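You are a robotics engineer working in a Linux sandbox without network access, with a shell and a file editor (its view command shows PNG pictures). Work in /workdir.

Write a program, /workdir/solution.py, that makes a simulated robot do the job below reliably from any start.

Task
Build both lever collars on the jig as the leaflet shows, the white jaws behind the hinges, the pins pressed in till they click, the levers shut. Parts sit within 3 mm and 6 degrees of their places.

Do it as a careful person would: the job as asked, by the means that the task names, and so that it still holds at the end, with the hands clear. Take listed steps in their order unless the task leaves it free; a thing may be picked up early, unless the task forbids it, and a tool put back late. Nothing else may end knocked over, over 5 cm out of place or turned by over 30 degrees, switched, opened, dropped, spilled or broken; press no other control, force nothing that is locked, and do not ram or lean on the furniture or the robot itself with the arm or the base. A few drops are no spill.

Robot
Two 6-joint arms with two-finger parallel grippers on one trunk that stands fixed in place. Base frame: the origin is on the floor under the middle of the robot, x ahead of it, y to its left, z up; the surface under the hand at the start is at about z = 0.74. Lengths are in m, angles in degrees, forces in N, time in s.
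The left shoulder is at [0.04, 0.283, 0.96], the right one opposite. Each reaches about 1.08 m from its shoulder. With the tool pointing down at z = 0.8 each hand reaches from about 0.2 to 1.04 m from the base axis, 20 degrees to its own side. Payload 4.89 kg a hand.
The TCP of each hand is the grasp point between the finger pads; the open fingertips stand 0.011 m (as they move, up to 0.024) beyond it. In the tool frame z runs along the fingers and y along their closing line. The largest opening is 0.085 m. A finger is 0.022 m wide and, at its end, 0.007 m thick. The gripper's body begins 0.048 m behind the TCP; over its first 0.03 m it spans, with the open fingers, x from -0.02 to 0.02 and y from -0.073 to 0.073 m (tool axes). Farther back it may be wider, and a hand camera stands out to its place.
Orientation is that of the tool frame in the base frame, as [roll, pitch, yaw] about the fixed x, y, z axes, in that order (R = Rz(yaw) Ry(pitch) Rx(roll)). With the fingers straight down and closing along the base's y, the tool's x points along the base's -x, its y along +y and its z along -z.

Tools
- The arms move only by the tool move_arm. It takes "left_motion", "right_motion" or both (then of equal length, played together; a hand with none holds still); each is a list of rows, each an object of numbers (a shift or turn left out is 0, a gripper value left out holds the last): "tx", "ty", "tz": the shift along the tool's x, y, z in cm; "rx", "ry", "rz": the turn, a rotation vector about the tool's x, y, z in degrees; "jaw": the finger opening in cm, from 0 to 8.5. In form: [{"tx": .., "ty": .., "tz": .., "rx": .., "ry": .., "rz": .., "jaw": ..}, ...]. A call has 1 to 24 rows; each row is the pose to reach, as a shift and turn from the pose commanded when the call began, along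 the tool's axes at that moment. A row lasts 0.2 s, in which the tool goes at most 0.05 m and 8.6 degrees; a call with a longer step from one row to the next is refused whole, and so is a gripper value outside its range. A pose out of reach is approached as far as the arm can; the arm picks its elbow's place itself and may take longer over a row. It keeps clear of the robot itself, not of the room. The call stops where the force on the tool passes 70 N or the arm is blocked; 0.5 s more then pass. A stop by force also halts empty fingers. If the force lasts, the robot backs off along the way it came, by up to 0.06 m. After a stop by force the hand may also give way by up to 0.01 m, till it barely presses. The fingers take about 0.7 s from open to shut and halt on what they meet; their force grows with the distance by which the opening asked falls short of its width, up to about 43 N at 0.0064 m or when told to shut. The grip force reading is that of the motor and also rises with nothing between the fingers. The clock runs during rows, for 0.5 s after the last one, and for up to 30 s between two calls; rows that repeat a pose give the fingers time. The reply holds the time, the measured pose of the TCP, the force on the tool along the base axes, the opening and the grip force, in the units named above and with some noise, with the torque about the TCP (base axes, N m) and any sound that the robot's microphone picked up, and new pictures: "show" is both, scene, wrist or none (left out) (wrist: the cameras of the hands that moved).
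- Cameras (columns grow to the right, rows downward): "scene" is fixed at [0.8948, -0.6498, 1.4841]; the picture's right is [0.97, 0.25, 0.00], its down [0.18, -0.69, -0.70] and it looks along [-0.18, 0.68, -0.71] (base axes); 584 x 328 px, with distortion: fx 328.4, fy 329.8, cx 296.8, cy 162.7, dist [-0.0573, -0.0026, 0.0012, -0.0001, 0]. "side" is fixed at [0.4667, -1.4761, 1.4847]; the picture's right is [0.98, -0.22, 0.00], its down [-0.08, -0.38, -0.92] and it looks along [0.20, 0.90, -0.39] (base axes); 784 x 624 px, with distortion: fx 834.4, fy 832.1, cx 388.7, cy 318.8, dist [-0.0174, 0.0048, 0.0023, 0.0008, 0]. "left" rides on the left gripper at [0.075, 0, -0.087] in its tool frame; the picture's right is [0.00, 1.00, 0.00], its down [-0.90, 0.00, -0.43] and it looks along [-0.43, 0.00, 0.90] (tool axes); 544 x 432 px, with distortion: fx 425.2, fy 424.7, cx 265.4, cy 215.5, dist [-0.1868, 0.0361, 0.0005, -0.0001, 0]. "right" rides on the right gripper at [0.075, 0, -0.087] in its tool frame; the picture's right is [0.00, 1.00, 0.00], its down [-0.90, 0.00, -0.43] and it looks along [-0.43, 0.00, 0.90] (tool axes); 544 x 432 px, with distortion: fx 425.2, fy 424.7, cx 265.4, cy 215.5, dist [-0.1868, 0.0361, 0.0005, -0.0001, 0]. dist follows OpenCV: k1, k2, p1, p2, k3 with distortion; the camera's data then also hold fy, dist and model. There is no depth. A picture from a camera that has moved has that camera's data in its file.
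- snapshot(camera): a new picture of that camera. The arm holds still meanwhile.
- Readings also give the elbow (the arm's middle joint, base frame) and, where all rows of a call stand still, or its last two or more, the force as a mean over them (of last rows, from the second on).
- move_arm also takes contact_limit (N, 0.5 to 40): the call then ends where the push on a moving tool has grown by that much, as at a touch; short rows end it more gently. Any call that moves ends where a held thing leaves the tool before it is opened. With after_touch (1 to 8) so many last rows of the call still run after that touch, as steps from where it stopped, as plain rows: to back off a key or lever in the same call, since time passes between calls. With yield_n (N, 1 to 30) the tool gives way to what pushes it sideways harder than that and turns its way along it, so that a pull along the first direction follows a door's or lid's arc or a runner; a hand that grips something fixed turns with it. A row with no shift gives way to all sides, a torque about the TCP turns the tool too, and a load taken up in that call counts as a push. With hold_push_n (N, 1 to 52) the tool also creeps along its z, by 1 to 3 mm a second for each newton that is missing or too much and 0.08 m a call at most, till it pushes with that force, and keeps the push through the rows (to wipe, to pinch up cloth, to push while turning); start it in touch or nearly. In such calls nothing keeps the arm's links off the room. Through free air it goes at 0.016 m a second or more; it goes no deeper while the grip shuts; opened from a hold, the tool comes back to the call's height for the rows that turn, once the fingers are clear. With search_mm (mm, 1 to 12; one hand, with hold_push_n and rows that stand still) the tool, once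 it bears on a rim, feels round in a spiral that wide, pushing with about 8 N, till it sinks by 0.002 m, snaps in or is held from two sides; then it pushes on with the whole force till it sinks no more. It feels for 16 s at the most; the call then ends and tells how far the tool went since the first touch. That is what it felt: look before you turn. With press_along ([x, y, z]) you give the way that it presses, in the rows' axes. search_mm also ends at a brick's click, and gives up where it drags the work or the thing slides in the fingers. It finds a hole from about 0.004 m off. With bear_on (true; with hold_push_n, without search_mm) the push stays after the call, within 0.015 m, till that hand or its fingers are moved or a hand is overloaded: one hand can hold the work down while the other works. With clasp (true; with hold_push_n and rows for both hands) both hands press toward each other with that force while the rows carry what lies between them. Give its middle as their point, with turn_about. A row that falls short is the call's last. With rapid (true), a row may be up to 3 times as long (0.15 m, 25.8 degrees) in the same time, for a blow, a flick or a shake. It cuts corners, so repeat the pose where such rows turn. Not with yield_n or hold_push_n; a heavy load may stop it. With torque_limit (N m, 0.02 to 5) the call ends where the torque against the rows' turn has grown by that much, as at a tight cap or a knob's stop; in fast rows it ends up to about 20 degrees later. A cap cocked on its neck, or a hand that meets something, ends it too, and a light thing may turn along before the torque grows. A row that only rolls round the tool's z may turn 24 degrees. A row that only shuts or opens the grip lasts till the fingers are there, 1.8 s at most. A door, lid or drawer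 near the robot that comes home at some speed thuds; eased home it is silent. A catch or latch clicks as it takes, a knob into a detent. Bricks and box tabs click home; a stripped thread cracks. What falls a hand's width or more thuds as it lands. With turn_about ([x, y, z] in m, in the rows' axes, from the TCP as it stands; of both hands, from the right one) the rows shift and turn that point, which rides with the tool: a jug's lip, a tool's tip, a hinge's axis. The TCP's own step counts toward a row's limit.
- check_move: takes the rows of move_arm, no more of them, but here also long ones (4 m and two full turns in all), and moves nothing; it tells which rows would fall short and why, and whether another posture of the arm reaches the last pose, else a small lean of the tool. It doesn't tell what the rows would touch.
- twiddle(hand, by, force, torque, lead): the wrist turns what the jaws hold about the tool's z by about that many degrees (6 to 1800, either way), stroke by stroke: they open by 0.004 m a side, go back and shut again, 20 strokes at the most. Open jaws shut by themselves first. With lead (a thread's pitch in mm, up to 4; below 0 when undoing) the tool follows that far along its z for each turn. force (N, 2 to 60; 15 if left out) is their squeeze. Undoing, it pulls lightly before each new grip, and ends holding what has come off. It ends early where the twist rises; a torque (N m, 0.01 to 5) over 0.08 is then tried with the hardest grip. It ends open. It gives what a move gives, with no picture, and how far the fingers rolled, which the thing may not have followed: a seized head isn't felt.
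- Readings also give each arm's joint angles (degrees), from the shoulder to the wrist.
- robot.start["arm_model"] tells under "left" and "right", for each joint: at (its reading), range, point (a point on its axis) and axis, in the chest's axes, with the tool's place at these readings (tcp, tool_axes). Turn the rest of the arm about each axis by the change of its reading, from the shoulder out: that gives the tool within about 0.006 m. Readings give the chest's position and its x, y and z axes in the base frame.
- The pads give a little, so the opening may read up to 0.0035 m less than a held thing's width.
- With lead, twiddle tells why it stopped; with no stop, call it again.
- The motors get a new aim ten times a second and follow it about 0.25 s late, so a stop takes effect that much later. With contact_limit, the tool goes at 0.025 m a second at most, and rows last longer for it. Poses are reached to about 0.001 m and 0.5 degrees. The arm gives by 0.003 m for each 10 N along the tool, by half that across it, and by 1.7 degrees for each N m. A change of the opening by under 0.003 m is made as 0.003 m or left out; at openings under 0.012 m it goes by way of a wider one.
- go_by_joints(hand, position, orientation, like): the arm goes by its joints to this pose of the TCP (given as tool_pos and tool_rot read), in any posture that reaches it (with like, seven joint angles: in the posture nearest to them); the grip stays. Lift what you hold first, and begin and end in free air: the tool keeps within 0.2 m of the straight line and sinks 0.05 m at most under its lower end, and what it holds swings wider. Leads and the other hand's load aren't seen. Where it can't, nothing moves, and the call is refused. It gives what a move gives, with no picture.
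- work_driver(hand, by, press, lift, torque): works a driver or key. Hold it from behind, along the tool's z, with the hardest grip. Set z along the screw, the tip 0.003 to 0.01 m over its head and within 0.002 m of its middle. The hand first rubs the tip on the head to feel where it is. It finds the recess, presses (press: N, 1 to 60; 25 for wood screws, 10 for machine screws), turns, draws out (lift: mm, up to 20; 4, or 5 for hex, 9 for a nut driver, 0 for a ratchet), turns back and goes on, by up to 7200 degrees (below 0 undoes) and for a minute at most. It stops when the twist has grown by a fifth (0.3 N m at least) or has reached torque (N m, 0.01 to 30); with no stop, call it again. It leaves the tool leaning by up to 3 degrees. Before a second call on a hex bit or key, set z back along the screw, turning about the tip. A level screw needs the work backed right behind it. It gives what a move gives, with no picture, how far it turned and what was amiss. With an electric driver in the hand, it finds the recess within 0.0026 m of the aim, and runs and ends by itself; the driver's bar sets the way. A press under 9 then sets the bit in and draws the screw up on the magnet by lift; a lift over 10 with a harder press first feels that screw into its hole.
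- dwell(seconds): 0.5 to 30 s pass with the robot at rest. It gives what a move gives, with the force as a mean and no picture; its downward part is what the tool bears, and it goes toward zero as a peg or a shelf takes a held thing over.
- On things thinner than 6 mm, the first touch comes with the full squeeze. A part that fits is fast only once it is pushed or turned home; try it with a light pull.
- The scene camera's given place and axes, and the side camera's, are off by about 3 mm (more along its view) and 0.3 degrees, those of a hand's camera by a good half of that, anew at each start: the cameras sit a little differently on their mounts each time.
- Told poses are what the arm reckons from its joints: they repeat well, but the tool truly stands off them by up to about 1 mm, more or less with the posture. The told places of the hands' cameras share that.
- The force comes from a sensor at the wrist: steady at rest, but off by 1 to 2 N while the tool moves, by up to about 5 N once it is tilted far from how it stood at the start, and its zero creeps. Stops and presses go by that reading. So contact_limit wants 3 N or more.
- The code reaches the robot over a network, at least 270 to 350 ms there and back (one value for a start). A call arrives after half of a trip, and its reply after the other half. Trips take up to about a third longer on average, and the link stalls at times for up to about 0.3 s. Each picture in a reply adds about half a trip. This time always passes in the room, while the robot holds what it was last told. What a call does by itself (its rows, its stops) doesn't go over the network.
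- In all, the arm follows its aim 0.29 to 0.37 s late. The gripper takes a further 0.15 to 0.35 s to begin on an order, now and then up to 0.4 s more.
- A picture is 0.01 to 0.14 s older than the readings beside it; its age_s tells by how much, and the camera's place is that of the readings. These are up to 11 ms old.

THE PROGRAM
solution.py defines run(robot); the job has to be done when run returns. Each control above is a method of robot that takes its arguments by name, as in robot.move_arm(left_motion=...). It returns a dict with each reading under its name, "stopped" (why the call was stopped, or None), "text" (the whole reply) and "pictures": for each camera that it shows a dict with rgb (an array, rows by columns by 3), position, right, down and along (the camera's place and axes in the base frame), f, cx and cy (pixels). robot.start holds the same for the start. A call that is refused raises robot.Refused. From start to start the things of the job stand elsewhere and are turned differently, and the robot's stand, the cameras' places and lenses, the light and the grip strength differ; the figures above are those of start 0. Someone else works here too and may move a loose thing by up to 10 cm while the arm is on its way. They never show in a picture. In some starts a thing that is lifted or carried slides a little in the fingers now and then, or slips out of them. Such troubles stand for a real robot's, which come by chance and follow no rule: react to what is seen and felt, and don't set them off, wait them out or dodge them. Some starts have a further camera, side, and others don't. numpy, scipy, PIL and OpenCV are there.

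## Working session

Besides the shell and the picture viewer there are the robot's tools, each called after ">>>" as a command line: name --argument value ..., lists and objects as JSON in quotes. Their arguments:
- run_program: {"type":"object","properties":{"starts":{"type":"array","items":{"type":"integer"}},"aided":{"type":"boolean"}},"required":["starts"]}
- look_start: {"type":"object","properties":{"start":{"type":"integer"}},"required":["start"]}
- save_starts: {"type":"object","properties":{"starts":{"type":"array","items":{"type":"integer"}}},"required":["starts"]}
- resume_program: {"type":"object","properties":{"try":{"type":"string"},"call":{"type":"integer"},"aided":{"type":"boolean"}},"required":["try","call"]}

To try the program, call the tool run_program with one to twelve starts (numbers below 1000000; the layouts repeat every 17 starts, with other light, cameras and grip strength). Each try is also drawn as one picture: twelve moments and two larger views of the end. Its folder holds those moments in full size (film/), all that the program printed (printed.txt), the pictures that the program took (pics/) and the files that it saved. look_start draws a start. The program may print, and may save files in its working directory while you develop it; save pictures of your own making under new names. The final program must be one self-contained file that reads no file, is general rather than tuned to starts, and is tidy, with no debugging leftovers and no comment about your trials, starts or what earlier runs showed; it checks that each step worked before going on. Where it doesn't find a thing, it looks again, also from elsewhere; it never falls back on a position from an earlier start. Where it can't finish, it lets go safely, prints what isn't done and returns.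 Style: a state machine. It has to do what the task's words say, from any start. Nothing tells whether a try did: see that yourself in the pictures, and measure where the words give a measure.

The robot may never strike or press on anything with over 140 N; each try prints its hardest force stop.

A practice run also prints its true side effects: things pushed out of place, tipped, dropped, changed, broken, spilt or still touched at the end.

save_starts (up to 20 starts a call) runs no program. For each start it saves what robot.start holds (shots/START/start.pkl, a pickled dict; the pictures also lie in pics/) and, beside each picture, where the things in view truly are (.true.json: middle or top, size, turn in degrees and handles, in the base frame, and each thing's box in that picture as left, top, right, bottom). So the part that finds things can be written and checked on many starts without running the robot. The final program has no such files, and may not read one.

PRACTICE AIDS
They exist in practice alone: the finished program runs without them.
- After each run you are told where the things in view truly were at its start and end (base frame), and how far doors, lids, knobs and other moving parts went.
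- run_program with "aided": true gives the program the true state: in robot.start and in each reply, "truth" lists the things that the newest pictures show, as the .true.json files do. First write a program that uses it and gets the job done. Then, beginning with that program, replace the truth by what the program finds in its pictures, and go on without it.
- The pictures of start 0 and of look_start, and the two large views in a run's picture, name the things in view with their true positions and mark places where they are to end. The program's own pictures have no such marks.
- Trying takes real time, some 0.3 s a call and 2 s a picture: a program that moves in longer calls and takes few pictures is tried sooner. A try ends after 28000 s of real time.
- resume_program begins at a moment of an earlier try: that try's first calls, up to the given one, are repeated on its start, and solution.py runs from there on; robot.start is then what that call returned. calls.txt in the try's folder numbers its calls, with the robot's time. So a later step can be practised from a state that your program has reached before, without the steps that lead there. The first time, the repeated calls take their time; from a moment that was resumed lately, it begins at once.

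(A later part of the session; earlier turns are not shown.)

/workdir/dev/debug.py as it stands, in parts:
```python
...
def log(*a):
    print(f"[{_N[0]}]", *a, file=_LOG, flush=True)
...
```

```bash
cd /workdir; ls -d runs/01*; cat runs/01*_start7/log.txt | sed 's/  */ /g'| cut -c1-120 | grep -v cal
```

```text
runs/011_start7
[3] survey left -40 0 [ 0.23 -0.13 0.43 -0.1 -0.1 -0.2 ]
[5] survey left 30 0 [-0.12 -0.03 -0.17 -0. 0. 0. ]
[7] survey left 30 0 [ 0.54 0.23 0.33 0. -0. 0. ]
[9] survey left -45 0 [-0.23 0.07 -0.07 0.2 -0.1 -0.1 ]
[11] jig left -45 0 [ 0.17 -0.49 0.65 0.2 -0.1 -0.1 ]
[13] jig left 10 0 [-0.1 0.15 -0.43 -0.2 0.1 0.2 ]
[15] jig left -90 0 [-0.36 0.5 -0.33 -0.1 -0. 0. ]
[35] touch left 789.6 0.0
[39] survey right -35 0 [-0.44 0.13 0.61 0.2 0. 0.1 ]
[41] survey right 45 0 [-0.54 0.07 0.21 0. 0. 0.1 ]
[43] jig right 45 0 [-0.04 0.85 0.15 0. 0. 0.1 ]
[45] jig right -10 0 [-0.75 0.17 -0.23 0.1 0.2 0.1 ]
[47] jig right 90 0 [ 0.34 0.2 -0.53 -0. -0.1 -0.2 ]
[67] touch right 789.9000000000001 0.0
[70] pins right -35 0 [ 0.1 0.41 -0.33 -0.3 -0.3 -0.4 ]
[72] pins right 45 0 [-0.14 -0.35 0.57 0.4 0. 0.2 ]
[72] cpu 0.6
```

>>> run_program --starts '[18,21,27,30,31,33,28]' --aided true

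```text
start 18: the program ran to its end; ended at 170 s after 72 calls; force stops 0; side effects: none; picture: runs/012_start18/film.png
truly, at the start (base frame, m): collar ring middle [0.711, 0.203, 0.77], turned -103.0 degrees; clamp jaw middle [0.729, -0.19, 0.767], turned 0.0 degrees; rubber pad middle [0.729, -0.24, 0.767], turned 0.0 degrees; rubber pad middle [0.729, -0.29, 0.767], turned 0.0 degrees; rubber pad middle [0.729, -0.34, 0.767], turned 0.0 degrees; cam lever middle [0.885, 0.16, 0.764], turned 180.0 degrees; collar ring middle [0.698, 0.328, 0.77], turned -140.0 degrees; clamp jaw middle [0.789, -0.29, 0.767], turned 0.0 degrees; rubber pad middle [0.789, -0.34, 0.767], turned 0.0 degrees; rubber pad middle [0.789, -0.19, 0.767], turned 0.0 degrees; rubber pad middle [0.789, -0.24, 0.767], turned 0.0 degrees; cam lever middle [0.866, 0.352, 0.76], turned -42.0 degrees; hinge pin middle [0.865, -0.22, 0.774], turned -90.0 degrees; hinge pin middle [0.865, -0.29, 0.774], turned -90.0 degrees; collar jig middle [0.777, -0.02, 0.762], turned -90.0 degrees; collar board middle [0.815, -0.02, 0.761], turned -90.0 degrees
truly, at the end (base frame, m): collar ring middle [0.711, 0.203, 0.77], turned -103.0 degrees; clamp jaw middle [0.729, -0.19, 0.767], turned 0.0 degrees; rubber pad middle [0.729, -0.24, 0.767], turned 0.0 degrees; rubber pad middle [0.729, -0.29, 0.767], turned 0.0 degrees; rubber pad middle [0.729, -0.34, 0.767], turned 0.0 degrees; cam lever middle [0.885, 0.16, 0.764], turned 180.0 degrees; collar ring middle [0.698, 0.328, 0.77], turned -140.0 degrees; clamp jaw middle [0.789, -0.29, 0.767], turned 0.0 degrees; rubber pad middle [0.789, -0.34, 0.767], turned 0.0 degrees; rubber pad middle [0.789, -0.19, 0.767], turned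 0.0 degrees; rubber pad middle [0.789, -0.24, 0.767], turned 0.0 degrees; cam lever middle [0.866, 0.352, 0.76], turned -42.0 degrees; hinge pin middle [0.865, -0.22, 0.774], turned -90.0 degrees; hinge pin middle [0.865, -0.29, 0.774], turned -90.0 degrees; collar board middle [0.815, -0.02, 0.761], turned -90.0 degrees; collar jig middle [0.777, -0.02, 0.762], turned -90.0 degrees

start 21: the program ran to its end; ended at 176 s after 72 calls; force stops 0; side effects: none; picture: runs/012_start21/film.png
truly, at the start (base frame, m): collar ring middle [0.691, 0.144, 0.77], turned 123.0 degrees; clamp jaw middle [0.679, -0.24, 0.767], turned 0.0 degrees; rubber pad middle [0.679, -0.29, 0.767], turned 0.0 degrees; rubber pad middle [0.679, -0.34, 0.767], turned 0.0 degrees; rubber pad middle [0.679, -0.39, 0.767], turned 0.0 degrees; cam lever middle [0.811, 0.127, 0.764], turned 13.0 degrees; collar ring middle [0.694, 0.304, 0.767], turned 138.0 degrees; clamp jaw middle [0.739, -0.34, 0.767], turned 0.0 degrees; rubber pad middle [0.739, -0.39, 0.767], turned 0.0 degrees; rubber pad middle [0.739, -0.24, 0.767], turned 0.0 degrees; rubber pad middle [0.739, -0.29, 0.767], turned 0.0 degrees; cam lever middle [0.835, 0.277, 0.764], turned 155.0 degrees; hinge pin middle [0.818, -0.287, 0.757], turned -33.0 degrees; hinge pin middle [0.815, -0.34, 0.774], turned -90.0 degrees; collar jig middle [0.727, -0.07, 0.762], turned -90.0 degrees; collar board middle [0.765, -0.07, 0.761], turned -90.0 degrees
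truly, at the end (base frame, m): collar ring middle [0.691, 0.144, 0.77], turned 123.0 degrees; clamp jaw middle [0.679, -0.24, 0.767], turned 0.0 degrees; rubber pad middle [0.679, -0.29, 0.767], turned 0.0 degrees; rubber pad middle [0.679, -0.34, 0.767], turned 0.0 degrees; rubber pad middle [0.679, -0.39, 0.767], turned 0.0 degrees; cam lever middle [0.811, 0.127, 0.764], turned 13.0 degrees; collar ring middle [0.694, 0.304, 0.767], turned 138.0 degrees; clamp jaw middle [0.739, -0.34, 0.767], turned 0.0 degrees; rubber pad middle [0.739, -0.39, 0.767], turned 0.0 degrees; rubber pad middle [0.739, -0.24, 0.767], turned 0.0 degrees; rubber pad middle [0.739, -0.29, 0.767], turned 0.0 degrees; cam lever middle [0.835, 0.277, 0.764], turned 155.0 degrees; hinge pin middle [0.818, -0.287, 0.757], turned -33.0 degrees; hinge pin middle [0.815, -0.34, 0.774], turned -90.0 degrees; collar board middle [0.765, -0.07, 0.761], turned -90.0 degrees; collar jig middle [0.727, -0.07, 0.762], turned -90.0 degrees
truly, parts that move: spray bottle trigger turns from 0 (shut) to 20 (open) degrees: -0 at the start, -0 to -0 on the way, -0 at the end

start 27: the program ran to its end; ended at 172 s after 72 calls; force stops 0; side effects: none; picture: runs/012_start27/film.png
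truly, at the start (base frame, m): collar ring middle [0.747, 0.17, 0.77], turned 180.0 degrees; clamp jaw middle [0.729, -0.19, 0.767], turned 0.0 degrees; rubber pad middle [0.729, -0.24, 0.767], turned 0.0 degrees; rubber pad middle [0.729, -0.29, 0.767], turned 0.0 degrees; rubber pad middle [0.729, -0.34, 0.767], turned 0.0 degrees; cam lever middle [0.902, 0.169, 0.764], turned -115.0 degrees; collar ring middle [0.693, 0.344, 0.767], turned 98.0 degrees; clamp jaw middle [0.789, -0.29, 0.767], turned 0.0 degrees; rubber pad middle [0.789, -0.34, 0.767], turned 0.0 degrees; rubber pad middle [0.789, -0.19, 0.767], turned 0.0 degrees; rubber pad middle [0.789, -0.24, 0.767], turned 0.0 degrees; cam lever middle [0.862, 0.361, 0.753], turned 84.0 degrees; hinge pin middle [0.865, -0.22, 0.774], turned -90.0 degrees; hinge pin middle [0.881, -0.29, 0.757], turned -52.0 degrees; collar jig middle [0.777, -0.02, 0.762], turned -90.0 degrees; collar board middle [0.815, -0.02, 0.761], turned -90.0 degrees
truly, at the end (base frame, m): collar ring middle [0.747, 0.17, 0.77], turned 180.0 degrees; clamp jaw middle [0.729, -0.19, 0.767], turned 0.0 degrees; rubber pad middle [0.729, -0.24, 0.767], turned 0.0 degrees; rubber pad middle [0.729, -0.29, 0.767], turned 0.0 degrees; rubber pad middle [0.729, -0.34, 0.767], turned 0.0 degrees; cam lever middle [0.902, 0.169, 0.764], turned -115.0 degrees; collar ring middle [0.693, 0.344, 0.767], turned 98.0 degrees; clamp jaw middle [0.789, -0.29, 0.767], turned 0.0 degrees; rubber pad middle [0.789, -0.34, 0.767], turned 0.0 degrees; rubber pad middle [0.789, -0.19, 0.767], turned 0.0 degrees; rubber pad middle [0.789, -0.24, 0.767], turned 0.0 degrees; cam lever middle [0.862, 0.361, 0.753], turned 84.0 degrees; hinge pin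 middle [0.865, -0.22, 0.774], turned -90.0 degrees; hinge pin middle [0.881, -0.29, 0.757], turned -52.0 degrees; collar board middle [0.815, -0.02, 0.761], turned -90.0 degrees; collar jig middle [0.777, -0.02, 0.762], turned -90.0 degrees
truly, parts that move: spray bottle trigger turns from 0 (shut) to 20 (open) degrees: -0 at the start, -0 to -0 on the way, -0 at the end

start 30: the program ran to its end; ended at 171 s after 72 calls; force stops 0; side effects: none; picture: runs/012_start30/film.png
truly, at the start (base frame, m): collar ring middle [0.691, 0.204, 0.77], turned 172.0 degrees; clamp jaw middle [0.729, -0.19, 0.767], turned 0.0 degrees; rubber pad middle [0.729, -0.24, 0.767], turned 0.0 degrees; rubber pad middle [0.729, -0.29, 0.767], turned 0.0 degrees; rubber pad middle [0.729, -0.34, 0.767], turned 0.0 degrees; cam lever middle [0.893, 0.17, 0.764], turned 149.0 degrees; collar ring middle [0.731, 0.358, 0.766], turned 50.0 degrees; clamp jaw middle [0.789, -0.29, 0.767], turned 0.0 degrees; rubber pad middle [0.789, -0.34, 0.767], turned 0.0 degrees; rubber pad middle [0.789, -0.19, 0.767], turned 0.0 degrees; rubber pad middle [0.789, -0.24, 0.767], turned 0.0 degrees; cam lever middle [0.913, 0.333, 0.753], turned 87.0 degrees; hinge pin middle [0.865, -0.22, 0.774], turned -90.0 degrees; hinge pin middle [0.865, -0.29, 0.774], turned -90.0 degrees; collar jig middle [0.777, -0.02, 0.762], turned -90.0 degrees; collar board middle [0.815, -0.02, 0.761], turned -90.0 degrees
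truly, at the end (base frame, m): collar ring middle [0.691, 0.204, 0.77], turned 172.0 degrees; clamp jaw middle [0.729, -0.19, 0.767], turned 0.0 degrees; rubber pad middle [0.729, -0.24, 0.767], turned 0.0 degrees; rubber pad middle [0.729, -0.29, 0.767], turned 0.0 degrees; rubber pad middle [0.729, -0.34, 0.767], turned 0.0 degrees; cam lever middle [0.893, 0.17, 0.764], turned 149.0 degrees; collar ring middle [0.731, 0.358, 0.766], turned 50.0 degrees; clamp jaw middle [0.789, -0.29, 0.767], turned 0.0 degrees; rubber pad middle [0.789, -0.34, 0.767], turned 0.0 degrees; rubber pad middle [0.789, -0.19, 0.767], turned 0.0 degrees; rubber pad middle [0.789, -0.24, 0.767], turned 0.0 degrees; cam lever middle [0.913, 0.333, 0.753], turned 87.0 degrees; hinge pin middle [0.865, -0.22, 0.774], turned -90.0 degrees; hinge pin middle [0.865, -0.29, 0.774], turned -90.0 degrees; collar board middle [0.815, -0.02, 0.761], turned -90.0 degrees; collar jig middle [0.777, -0.02, 0.762], turned -90.0 degrees

start 31: the program ran to its end; ended at 72 s after 30 calls; force stops 0; side effects: none; picture: runs/012_start31/film.png
truly, at the start (base frame, m): collar ring middle [0.77, 0.078, 0.77], turned 87.0 degrees; clamp jaw middle [0.779, -0.29, 0.767], turned 0.0 degrees; rubber pad middle [0.779, -0.34, 0.767], turned 0.0 degrees; rubber pad middle [0.779, -0.39, 0.767], turned 0.0 degrees; rubber pad middle [0.779, -0.44, 0.767], turned 0.0 degrees; cam lever middle [0.916, 0.062, 0.764], turned -19.0 degrees; collar ring middle [0.946, 0.153, 0.77], turned 179.0 degrees; clamp jaw middle [0.839, -0.39, 0.767], turned 0.0 degrees; rubber pad middle [0.839, -0.44, 0.767], turned 0.0 degrees; rubber pad middle [0.839, -0.29, 0.767], turned 0.0 degrees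; rubber pad middle [0.839, -0.34, 0.767], turned 0.0 degrees; cam lever middle [0.924, 0.264, 0.746], turned 179.0 degrees; hinge pin middle [0.915, -0.32, 0.774], turned -90.0 degrees; hinge pin middle [0.915, -0.39, 0.774], turned -90.0 degrees; spray bottle trigger middle [0.362, -0.752, 0.985], turned to -0.0 degrees (shut 0.0, open 20.0); spray bottle middle [0.33, -0.77, 0.895], turned -150.0 degrees
truly, at the end (base frame, m): collar ring middle [0.77, 0.078, 0.77], turned 87.0 degrees; clamp jaw middle [0.779, -0.29, 0.767], turned 0.0 degrees; rubber pad middle [0.779, -0.34, 0.767], turned 0.0 degrees; rubber pad middle [0.779, -0.39, 0.767], turned 0.0 degrees; rubber pad middle [0.779, -0.44, 0.767], turned 0.0 degrees; cam lever middle [0.916, 0.062, 0.764], turned -19.0 degrees; collar ring middle [0.946, 0.153, 0.77], turned 179.0 degrees; clamp jaw middle [0.839, -0.39, 0.767], turned 0.0 degrees; rubber pad middle [0.839, -0.44, 0.767], turned 0.0 degrees; rubber pad middle [0.839, -0.29, 0.767], turned 0.0 degrees; rubber pad middle [0.839, -0.34, 0.767], turned 0.0 degrees; cam lever middle [0.924, 0.264, 0.746], turned 179.0 degrees; hinge pin middle [0.915, -0.32, 0.774], turned -90.0 degrees; hinge pin middle [0.915, -0.39, 0.774], turned -90.0 degrees; collar board middle [0.865, -0.12, 0.761], turned -90.0 degrees; collar jig middle [0.827, -0.12, 0.762], turned -90.0 degrees
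truly, parts that move: spray bottle trigger turns from 0 (shut) to 20 (open) degrees: -0 at the start, -0 to -0 on the way, -0 at the end

start 33: the program ran to its end; ended at 180 s after 72 calls; force stops 0; side effects: none; picture: runs/012_start33/film.png
truly, at the start (base frame, m): collar ring middle [0.647, 0.17, 0.77], turned 180.0 degrees; clamp jaw middle [0.629, -0.19, 0.767], turned 0.0 degrees; rubber pad middle [0.629, -0.24, 0.767], turned 0.0 degrees; rubber pad middle [0.629, -0.29, 0.767], turned 0.0 degrees; rubber pad middle [0.629, -0.34, 0.767], turned 0.0 degrees; cam lever middle [0.79, 0.149, 0.764], turned 14.0 degrees; collar ring middle [0.647, 0.353, 0.768], turned -63.0 degrees; clamp jaw middle [0.689, -0.29, 0.767], turned 0.0 degrees; rubber pad middle [0.689, -0.34, 0.767], turned 0.0 degrees; rubber pad middle [0.689, -0.19, 0.767], turned 0.0 degrees; rubber pad middle [0.689, -0.24, 0.767], turned 0.0 degrees; cam lever middle [0.779, 0.244, 0.764], turned 83.0 degrees; hinge pin middle [0.768, -0.207, 0.757], turned 87.0 degrees; hinge pin middle [0.778, -0.28, 0.757], turned -155.0 degrees; collar jig middle [0.677, -0.02, 0.762], turned -90.0 degrees; collar board middle [0.715, -0.02, 0.761], turned -90.0 degrees
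truly, at the end (base frame, m): collar ring middle [0.647, 0.17, 0.77], turned 180.0 degrees; clamp jaw middle [0.629, -0.19, 0.767], turned 0.0 degrees; rubber pad middle [0.629, -0.24, 0.767], turned 0.0 degrees; rubber pad middle [0.629, -0.29, 0.767], turned 0.0 degrees; rubber pad middle [0.629, -0.34, 0.767], turned 0.0 degrees; cam lever middle [0.79, 0.149, 0.764], turned 14.0 degrees; collar ring middle [0.647, 0.353, 0.768], turned -63.0 degrees; clamp jaw middle [0.689, -0.29, 0.767], turned 0.0 degrees; rubber pad middle [0.689, -0.34, 0.767], turned 0.0 degrees; rubber pad middle [0.689, -0.19, 0.767], turned 0.0 degrees; rubber pad middle [0.689, -0.24, 0.767], turned 0.0 degrees; cam lever middle [0.779, 0.244, 0.764], turned 83.0 degrees; hinge pin middle [0.768, -0.207, 0.757], turned 87.0 degrees; hinge pin middle [0.778, -0.28, 0.757], turned -155.0 degrees; collar board middle [0.715, -0.02, 0.761], turned -90.0 degrees; collar jig middle [0.677, -0.02, 0.762], turned -90.0 degrees
truly, parts that move: spray bottle trigger turns from 0 (shut) to 20 (open) degrees: -0 at the start, -0 to -0 on the way, -0 at the end

start 28: the program ran to its end; ended at 179 s after 72 calls; force stops 0; side effects: none; picture: runs/012_start28/film.png
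truly, at the start (base frame, m): collar ring middle [0.697, 0.17, 0.77], turned 180.0 degrees; clamp jaw middle [0.679, -0.19, 0.767], turned 0.0 degrees; rubber pad middle [0.679, -0.24, 0.767], turned 0.0 degrees; rubber pad middle [0.679, -0.29, 0.767], turned 0.0 degrees; rubber pad middle [0.679, -0.34, 0.767], turned 0.0 degrees; cam lever middle [0.835, 0.16, 0.764], turned 180.0 degrees; collar ring middle [0.668, 0.361, 0.766], turned -164.0 degrees; clamp jaw middle [0.739, -0.29, 0.767], turned 0.0 degrees; rubber pad middle [0.739, -0.34, 0.767], turned 0.0 degrees; rubber pad middle [0.739, -0.19, 0.767], turned 0.0 degrees; rubber pad middle [0.739, -0.24, 0.767], turned 0.0 degrees; cam lever middle [0.832, 0.3, 0.764], turned 75.0 degrees; hinge pin middle [0.815, -0.22, 0.774], turned -90.0 degrees; hinge pin middle [0.811, -0.273, 0.757], turned -173.0 degrees; collar jig middle [0.727, -0.02, 0.762], turned -90.0 degrees; collar board middle [0.765, -0.02, 0.761], turned -90.0 degrees
truly, at the end (base frame, m): collar ring middle [0.697, 0.17, 0.77], turned 180.0 degrees; clamp jaw middle [0.679, -0.19, 0.767], turned 0.0 degrees; rubber pad middle [0.679, -0.24, 0.767], turned 0.0 degrees; rubber pad middle [0.679, -0.29, 0.767], turned 0.0 degrees; rubber pad middle [0.679, -0.34, 0.767], turned 0.0 degrees; cam lever middle [0.835, 0.16, 0.764], turned 180.0 degrees; collar ring middle [0.668, 0.361, 0.766], turned -164.0 degrees; clamp jaw middle [0.739, -0.29, 0.767], turned 0.0 degrees; rubber pad middle [0.739, -0.34, 0.767], turned 0.0 degrees; rubber pad middle [0.739, -0.19, 0.767], turned 0.0 degrees; rubber pad middle [0.739, -0.24, 0.767], turned 0.0 degrees; cam lever middle [0.832, 0.3, 0.764], turned 75.0 degrees; hinge pin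 middle [0.815, -0.22, 0.774], turned -90.0 degrees; hinge pin middle [0.811, -0.273, 0.757], turned -172.0 degrees; collar board middle [0.765, -0.02, 0.761], turned -90.0 degrees; collar jig middle [0.727, -0.02, 0.762], turned -90.0 degrees
truly, parts that move: spray bottle trigger turns from 0 (shut) to 20 (open) degrees: -0 at the start, -0 to -0 on the way, -0 at the end
```

```bash
cd /workdir; grep -h -E "touch|skip|CRASH" runs/012*/log.txt | tr '\n' ';'
```

```text
[35] touch left 789.3 0.0;[67] touch right 790.0 0.0;[35] touch left 789.6999999999999 0.0;[67] touch right 790.0 0.0;[35] touch left 789.2 0.0;[67] touch right 789.9000000000001 0.0;[35] touch left 789.5 0.0;[67] touch right 790.6 0.0;[35] touch left 789.4 0.0;[67] touch right 790.0 0.0;[35] touch left 790.3 0.0;[67] touch right 789.8 0.0;
```

```bash
cd /workdir && ls && wc -l src/*.py dev/*.py
```

```text
dev
pics
runs
shots
solution.py
src
start0
v
  204 src/a_geometry.py
   76 src/b_parts.py
  180 src/c_vision.py
  139 src/d_arm.py
   56 dev/base0.py
   37 dev/cal1.py
   22 dev/cal2.py
   26 dev/debug.py
   21 dev/e1.py
   32 dev/e2.py
   36 dev/e3.py
   68 dev/e4.py
   41 dev/e5.py
   23 dev/e6.py
   40 dev/e7.py
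   28 dev/lib.py
   17 dev/mont.py
   12 dev/pk.py
   17 dev/rect.py
   36 dev/shapes0.py
   10 dev/tail.py
 1121 total
```

```bash
cd /workdir && cat src/a_geometry.py src/b_parts.py
```

```text
import itertools

import cv2
import numpy as np
from scipy import ndimage
from scipy.spatial.transform import Rotation

# ----------------------------------------------------------------------------
# Geometry.  Lengths are in mm, angles in degrees, poses are 4 x 4 matrices.
# ----------------------------------------------------------------------------

X, Y, Z = np.eye(3)


def unit(v):
    v = np.asarray(v, float)
    return v / np.maximum(np.linalg.norm(v, axis=-1, keepdims=True), 1e-12)


def cross(a, b):
    return np.array([a[1] * b[2] - a[2] * b[1], a[2] * b[0] - a[0] * b[2], a[0] * b[1] - a[1] * b[0]])


def pose(at=(0, 0, 0), axes=None):
    T = np.eye(4)
    T[:3, 3] = at
    if axes is not None:
        T[:3, :3] = axes
    return T


def shift(x=0.0, y=0.0, z=0.0):
    return pose((x, y, z))


def turn(axis, angle):
    return pose(axes=Rotation.from_rotvec(unit(axis) * angle, degrees=True).as_matrix())


def inv(T):
    return pose(-T[:3, :3].T @ T[:3, 3], T[:3, :3].T)


def apply(T, points):
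    return np.asarray(points, float) @ T[:3, :3].T + T[:3, 3]


def nudge(v):
    """The pose that shifts by v[:3] and turns by the rotation vector v[3:]."""
    return pose(v[:3], Rotation.from_rotvec(v[3:], degrees=True).as_matrix())


def difference(A, B):
    """The v for which A @ nudge(v) is B."""
    D = inv(A) @ B
    return np.r_[D[:3, 3], Rotation.from_matrix(D[:3, :3]).as_rotvec(degrees=True)]


def apart(A, B):
    """Distance and angle between two poses."""
    v = difference(A, B)
    return np.linalg.norm(v[:3]), np.linalg.norm(v[3:])


def angle_between(a, b):
    return np.degrees(np.arccos(np.clip(unit(a) @ unit(b), -1, 1)))


def heading(v):
    return np.degrees(np.arctan2(v[1], v[0]))


def wrap(angle):
    return (angle + 180.0) % 360.0 - 180.0


def circle(radius, n=20, phase=0.0):
    a = np.radians(phase + np.arange(n) * 360.0 / n)
    return radius * np.c_[np.cos(a), np.sin(a)]


def octagon(apothem):
    return circle(apothem / np.cos(np.pi / 8), 8, -22.5)


def rectangle(x0, x1, y0, y1):
    return np.array([(x0, y0), (x1, y0), (x1, y1), (x0, y1)], float)


class Solid:
    """A convex prism or frustum between two heights, made of one stuff."""

    def __init__(self, stuff, foot, z0, z1, top=None, smooth=False, place=None):
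        foot = np.asarray(foot, float)
        top = foot if top is None else np.asarray(top, float)
        n = len(foot)
        i, j = np.arange(n), (np.arange(n) + 1) % n
        corners = np.r_[np.c_[foot, np.full(n, z0)], np.c_[top, np.full(n, z1)]]
        if place is not None:
            corners = apply(place, corners)
        sides = np.cross(corners[j] - corners[i], corners[n + i] - corners[i])
        cap = np.cross(corners[1] - corners[0], corners[2] - corners[1])
        normals = unit(np.r_[sides, [cap, cap]])
        on_face = corners[np.r_[i, 0, n]]
        normals *= np.sign(np.sum(normals * (on_face - corners.mean(0)), 1))[:, None]
        self.stuff, self.corners, self.normals = stuff, corners, normals
        self.offsets = np.sum(normals * on_face, 1)
        self.edges = np.r_[np.c_[i, j], np.c_[n + i, n + j], np.c_[j, n + j]]
        self.edge_faces = np.r_[np.c_[i, np.full(n, n)], np.c_[i, np.full(n, n + 1)], np.c_[i, j]]
        self.edge_smooth = np.r_[np.zeros(2 * n, bool), np.full(n, smooth)]


def cylinder(stuff, radius, z0, z1, top_radius=None, at=(0, 0), n=20):
    wider = 2 / (1 + np.cos(np.pi / n))
    top = None if top_radius is None else circle(top_radius * wider, n) + at
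    return Solid(stuff, circle(radius * wider, n) + at, z0, z1, top, smooth=True)


def bore(radius, at, z, side=1):
    """The rim of a hole in a face that looks up (side 1) or down (side -1)."""
    rim = np.c_[circle(radius * 1.006, 20) + at, np.full(20, z)]
    return rim, side * Z


class Shape:
    """A union of convex solids, with lines drawn on it, that can cast rays and list its edges."""

    def __init__(self, solids, lines=()):
        self.solids = solids
        width = max(len(s.normals) for s in solids)
        self.normals = np.array([np.resize(s.normals, (width, 3)) for s in solids])
        self.offsets = np.array([np.resize(s.offsets, width) for s in solids])
        self.stuffs = np.array([s.stuff for s in solids])
        self.corners = np.concatenate([s.corners for s in solids])
        self.middles = np.array([s.corners.mean(0) for s in solids])
        self.radii = np.array([np.linalg.norm(s.corners - s.corners.mean(0), axis=1).max() for s in solids])
        ends = [s.corners[s.edges] for s in solids]
        faces = [s.normals[s.edge_faces] for s in solids]
        smooth = [s.edge_smooth for s in solids]
        solid_edges = sum(map(len, ends))
        for loop, normal in lines:
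            ends.append(np.stack([loop, np.roll(loop, -1, 0)], 1))
            faces.append(np.tile(normal, (len(loop), 2, 1)))
            smooth.append(np.zeros(len(loop), bool))
        self.ends, self.faces, self.smooth = map(np.concatenate, (ends, faces, smooth))
        self.drawn = np.arange(len(self.ends)) >= solid_edges

    def cast(self, origin, rays):
        """For each unit ray: the distance to the first hit, the stuff there (0: none) and its normal."""
        depth, stuff, normal = np.full(len(rays), np.inf), np.zeros(len(rays), int), np.zeros((len(rays), 3))
        to_middle = self.middles - origin
        near = np.sum(to_middle ** 2, 1) - (rays @ to_middle.T) ** 2 < self.radii ** 2
        for k in np.flatnonzero(near.any(0)):
            rows = np.flatnonzero(near[:, k])
            slope = rays[rows] @ self.normals[k].T
            t = (self.offsets[k] - self.normals[k] @ origin) / np.where(np.abs(slope) < 1e-9, 1e-9, slope)
            entering = np.where(slope <= -1e-9, t, -np.inf)
            face = entering.argmax(1)
            enter, leave = entering.max(1), np.where(slope > -1e-9, t, np.inf).min(1)
            hit = (enter < leave) & (enter > 0) & (enter < depth[rows])
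            depth[rows[hit]], stuff[rows[hit]] = enter[hit], self.stuffs[k]
            normal[rows[hit]] = self.normals[k][face[hit]]
        return depth, stuff, normal

    def gap(self, points):
        """How far each point lies outside the shape at least (below 0: inside)."""
        return np.min([(points @ s.normals.T - s.offsets).max(1) for s in self.solids], 0)

    def skin(self, spacing):
        """Points on all edges and faces, about that far apart."""
        points = []
        for s in self.solids:
            n = len(s.corners) // 2
            for t in np.linspace(0, 1, int(np.linalg.norm(s.corners[n] - s.corners[0]) / spacing) + 2):
                loop = s.corners[:n] * (1 - t) + s.corners[n:] * t
                for a, b in zip(loop, np.roll(loop, -1, 0)):
                    points.append(np.linspace(a, b, int(np.linalg.norm(b - a) / spacing) + 1, endpoint=False))
        return np.concatenate(points)


class Thing:
    """A shape at a pose."""

    def __init__(self, shape, at):
        self.shape, self.at = shape, at

    def cast(self, origin, rays):
        depth, stuff, normal = self.shape.cast(apply(inv(self.at), origin), rays @ self.at[:3, :3])
        return depth, stuff, normal @ self.at[:3, :3].T

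    def gap(self, points):
        return self.shape.gap(apply(inv(self.at), points))


def cast(things, origin, rays):
    """The first hits of rays among several things: distance, stuff, normal, index of the thing."""
    depth, stuff = np.full(len(rays), np.inf), np.zeros(len(rays), int)
    normal, which = np.zeros((len(rays), 3)), np.full(len(rays), -1)
    for k, thing in enumerate(things):
        d, s, n = thing.cast(origin, rays)
        nearer = d < depth
        depth[nearer], stuff[nearer], normal[nearer], which[nearer] = d[nearer], s[nearer], n[nearer], k
    return depth, stuff, normal, which


# ----------------------------------------------------------------------------
# The shapes of the things of the job and of the gripper.
# ----------------------------------------------------------------------------

ORANGE, BLUE, WOOD, BLACK, WHITE, STEEL, PALE, FINGER = range(1, 9)
FEATURELESS = (STEEL,)

BOARD_THICKNESS, JIG_THICKNESS, RIB_HEIGHT = 12.0, 14.0, 5.0
RING_HEIGHT, LEDGE_HEIGHT, PAD_HEIGHT, LEVER_HEIGHT = 36.0, 5.0, 31.0, 25.0
PIN_LENGTH, HEAD_HEIGHT, HOLDER_HEIGHT = 44.0, 8.5, 29.5
HINGE = shift(46.5)                                      # in the ring's frame
SLOTS = [turn(Z, a) @ shift(28.6, 0, LEDGE_HEIGHT) for a in (0, 180, 90, -90)]
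BOSSES = [shift(8, y) @ turn(Z, 180) for y in (65, -50)]  # in the jig's frame
JIG_ON_BOARD = shift(-38, 0, JIG_THICKNESS)
RACKS, HOLDERS = (-86, -26), ((50, -200), (50, -270))    # in the board's frame
RACK_PLACES = [shift(x, -170 - 50 * k) for x in RACKS for k in range(4)]


def ring_shape(outer=37.5, thin=32.4, thick=25.8, foot=0.0, top=35.8, ledge=4.8, lug=9.5, end=54.5):
    def wall(a, b):
        return np.array([(a, -a), (b, -b), (b, b), (a, a)]) * (1, np.tan(np.pi / 8))
    solids = [Solid(ORANGE, wall(thick if k % 2 else thin, outer), foot, top, place=turn(Z, 45 * k)) for k in range(8)]
    solids += [Solid(ORANGE, wall(thick, thin), foot, ledge, place=turn(Z, 90 * k)) for k in range(4)]
    solids += [Solid(ORANGE, rectangle(outer, end, -lug, lug), z0, z1) for z0, z1 in ((foot, 4.7), (31.1, top))]
    return Shape(solids, [bore(3.3, HINGE[:2, 3], z) for z in (4.7, top)])


def lever_shape(foot=0.5, top=24.4, radius=7.4):
    outer = [(5.1, 5), (2, 20.9), (-21.9, 41.8), (-33, 56.6)]
    inner = [(-2.7, 5), (-5.4, 17.9), (-26.7, 37.7), (-36.9, 53.9)]
    arm = [Solid(BLACK, [outer[k], outer[k + 1], inner[k + 1], inner[k]], foot, top) for k in range(3)]
    return Shape([cylinder(BLACK, radius, foot, top)] + arm, [bore(3.3, (0, 0), top), bore(3.3, (0, 0), foot, -1)])


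def pad_shape(stuff, half=3.3, back=12.3, front=9.0, foot=0.5, top=30.5):
    return Shape([Solid(stuff, [(-half, -front), (half, -back), (half, back), (-half, front)], foot, top)])


def pin_shape(radius=2.85, head=6.0, point=1.5, taper=3.0, neck=PIN_LENGTH - HEAD_HEIGHT, top=PIN_LENGTH):
    return Shape([cylinder(STEEL, point, 0, taper, radius), cylinder(STEEL, radius, taper, neck),
                  cylinder(STEEL, head, neck, top)])


def jig_shape(boss=24.6, top=RIB_HEIGHT, x=62.5, y=120.0):
    rib = [(52.2, 16.6), (52.2, 23.4), (27.1, 45.8), (18.7, 37.3), (38.9, 16.6)]
    return Shape([Solid(BLUE, rectangle(-x, x, -y, y), -JIG_THICKNESS, 0)]
                 + [Solid(STEEL, foot, 0, top, place=place) for place in BOSSES for foot in (octagon(boss), rib)])


def board_shape(gap=4.7, rail=9.4, height=12.0, near=-145.0, far=-345.0):
    rails = [Solid(WOOD, rectangle(x + s * gap, x + s * rail, far, near), 0, height) for x in RACKS for s in (-1, 1)]
    holders = [cylinder(WOOD, 9, 0, HOLDER_HEIGHT, at=at) for at in HOLDERS]
    return Shape([Solid(PALE, rectangle(-140, 140, -360, 360), -BOARD_THICKNESS, 0)] + rails + holders,
                 [bore(3.3, at, HOLDER_HEIGHT) for at in HOLDERS])


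def fingertip(opening):
    """How far the fingertips stand beyond the TCP."""
    return np.sqrt(57.5 ** 2 - (opening / 2 - 5.5) ** 2) - 33


def gripper_boxes(opening):
    """Boxes (low and high corner) that hold the gripper, in the tool's frame.  The first two are the pads."""
    h, t = opening / 2, fingertip(opening)
    finger = [((-11, h, t - 38), (11, h + 7, t)),
              ((-9, h + 7, t - 38), (9, h + 13.5, t - 6)),
              ((-20, h, t - 60), (20, h + 31, t - 38)),
              ((-20, min(h, 8), t - 72), (20, min(h + 46, 73), min(t - 54, -44 if h > 8 else 0)))]
    boxes = [np.sort(np.array(box) * (1, side, 1), 0) for box in finger for side in (1, -1)]
    return np.array(boxes + [((-20, -73, -110), (20, 73, -46)), ((-38, -44, -170), (38, 44, -60)),
                             ((38, -23, -125), (106, 23, -76))], float)


def box_shape(stuff, boxes):
    return Shape([Solid(stuff, rectangle(a[0], b[0], a[1], b[1]), a[2], b[2]) for a, b in boxes])
```

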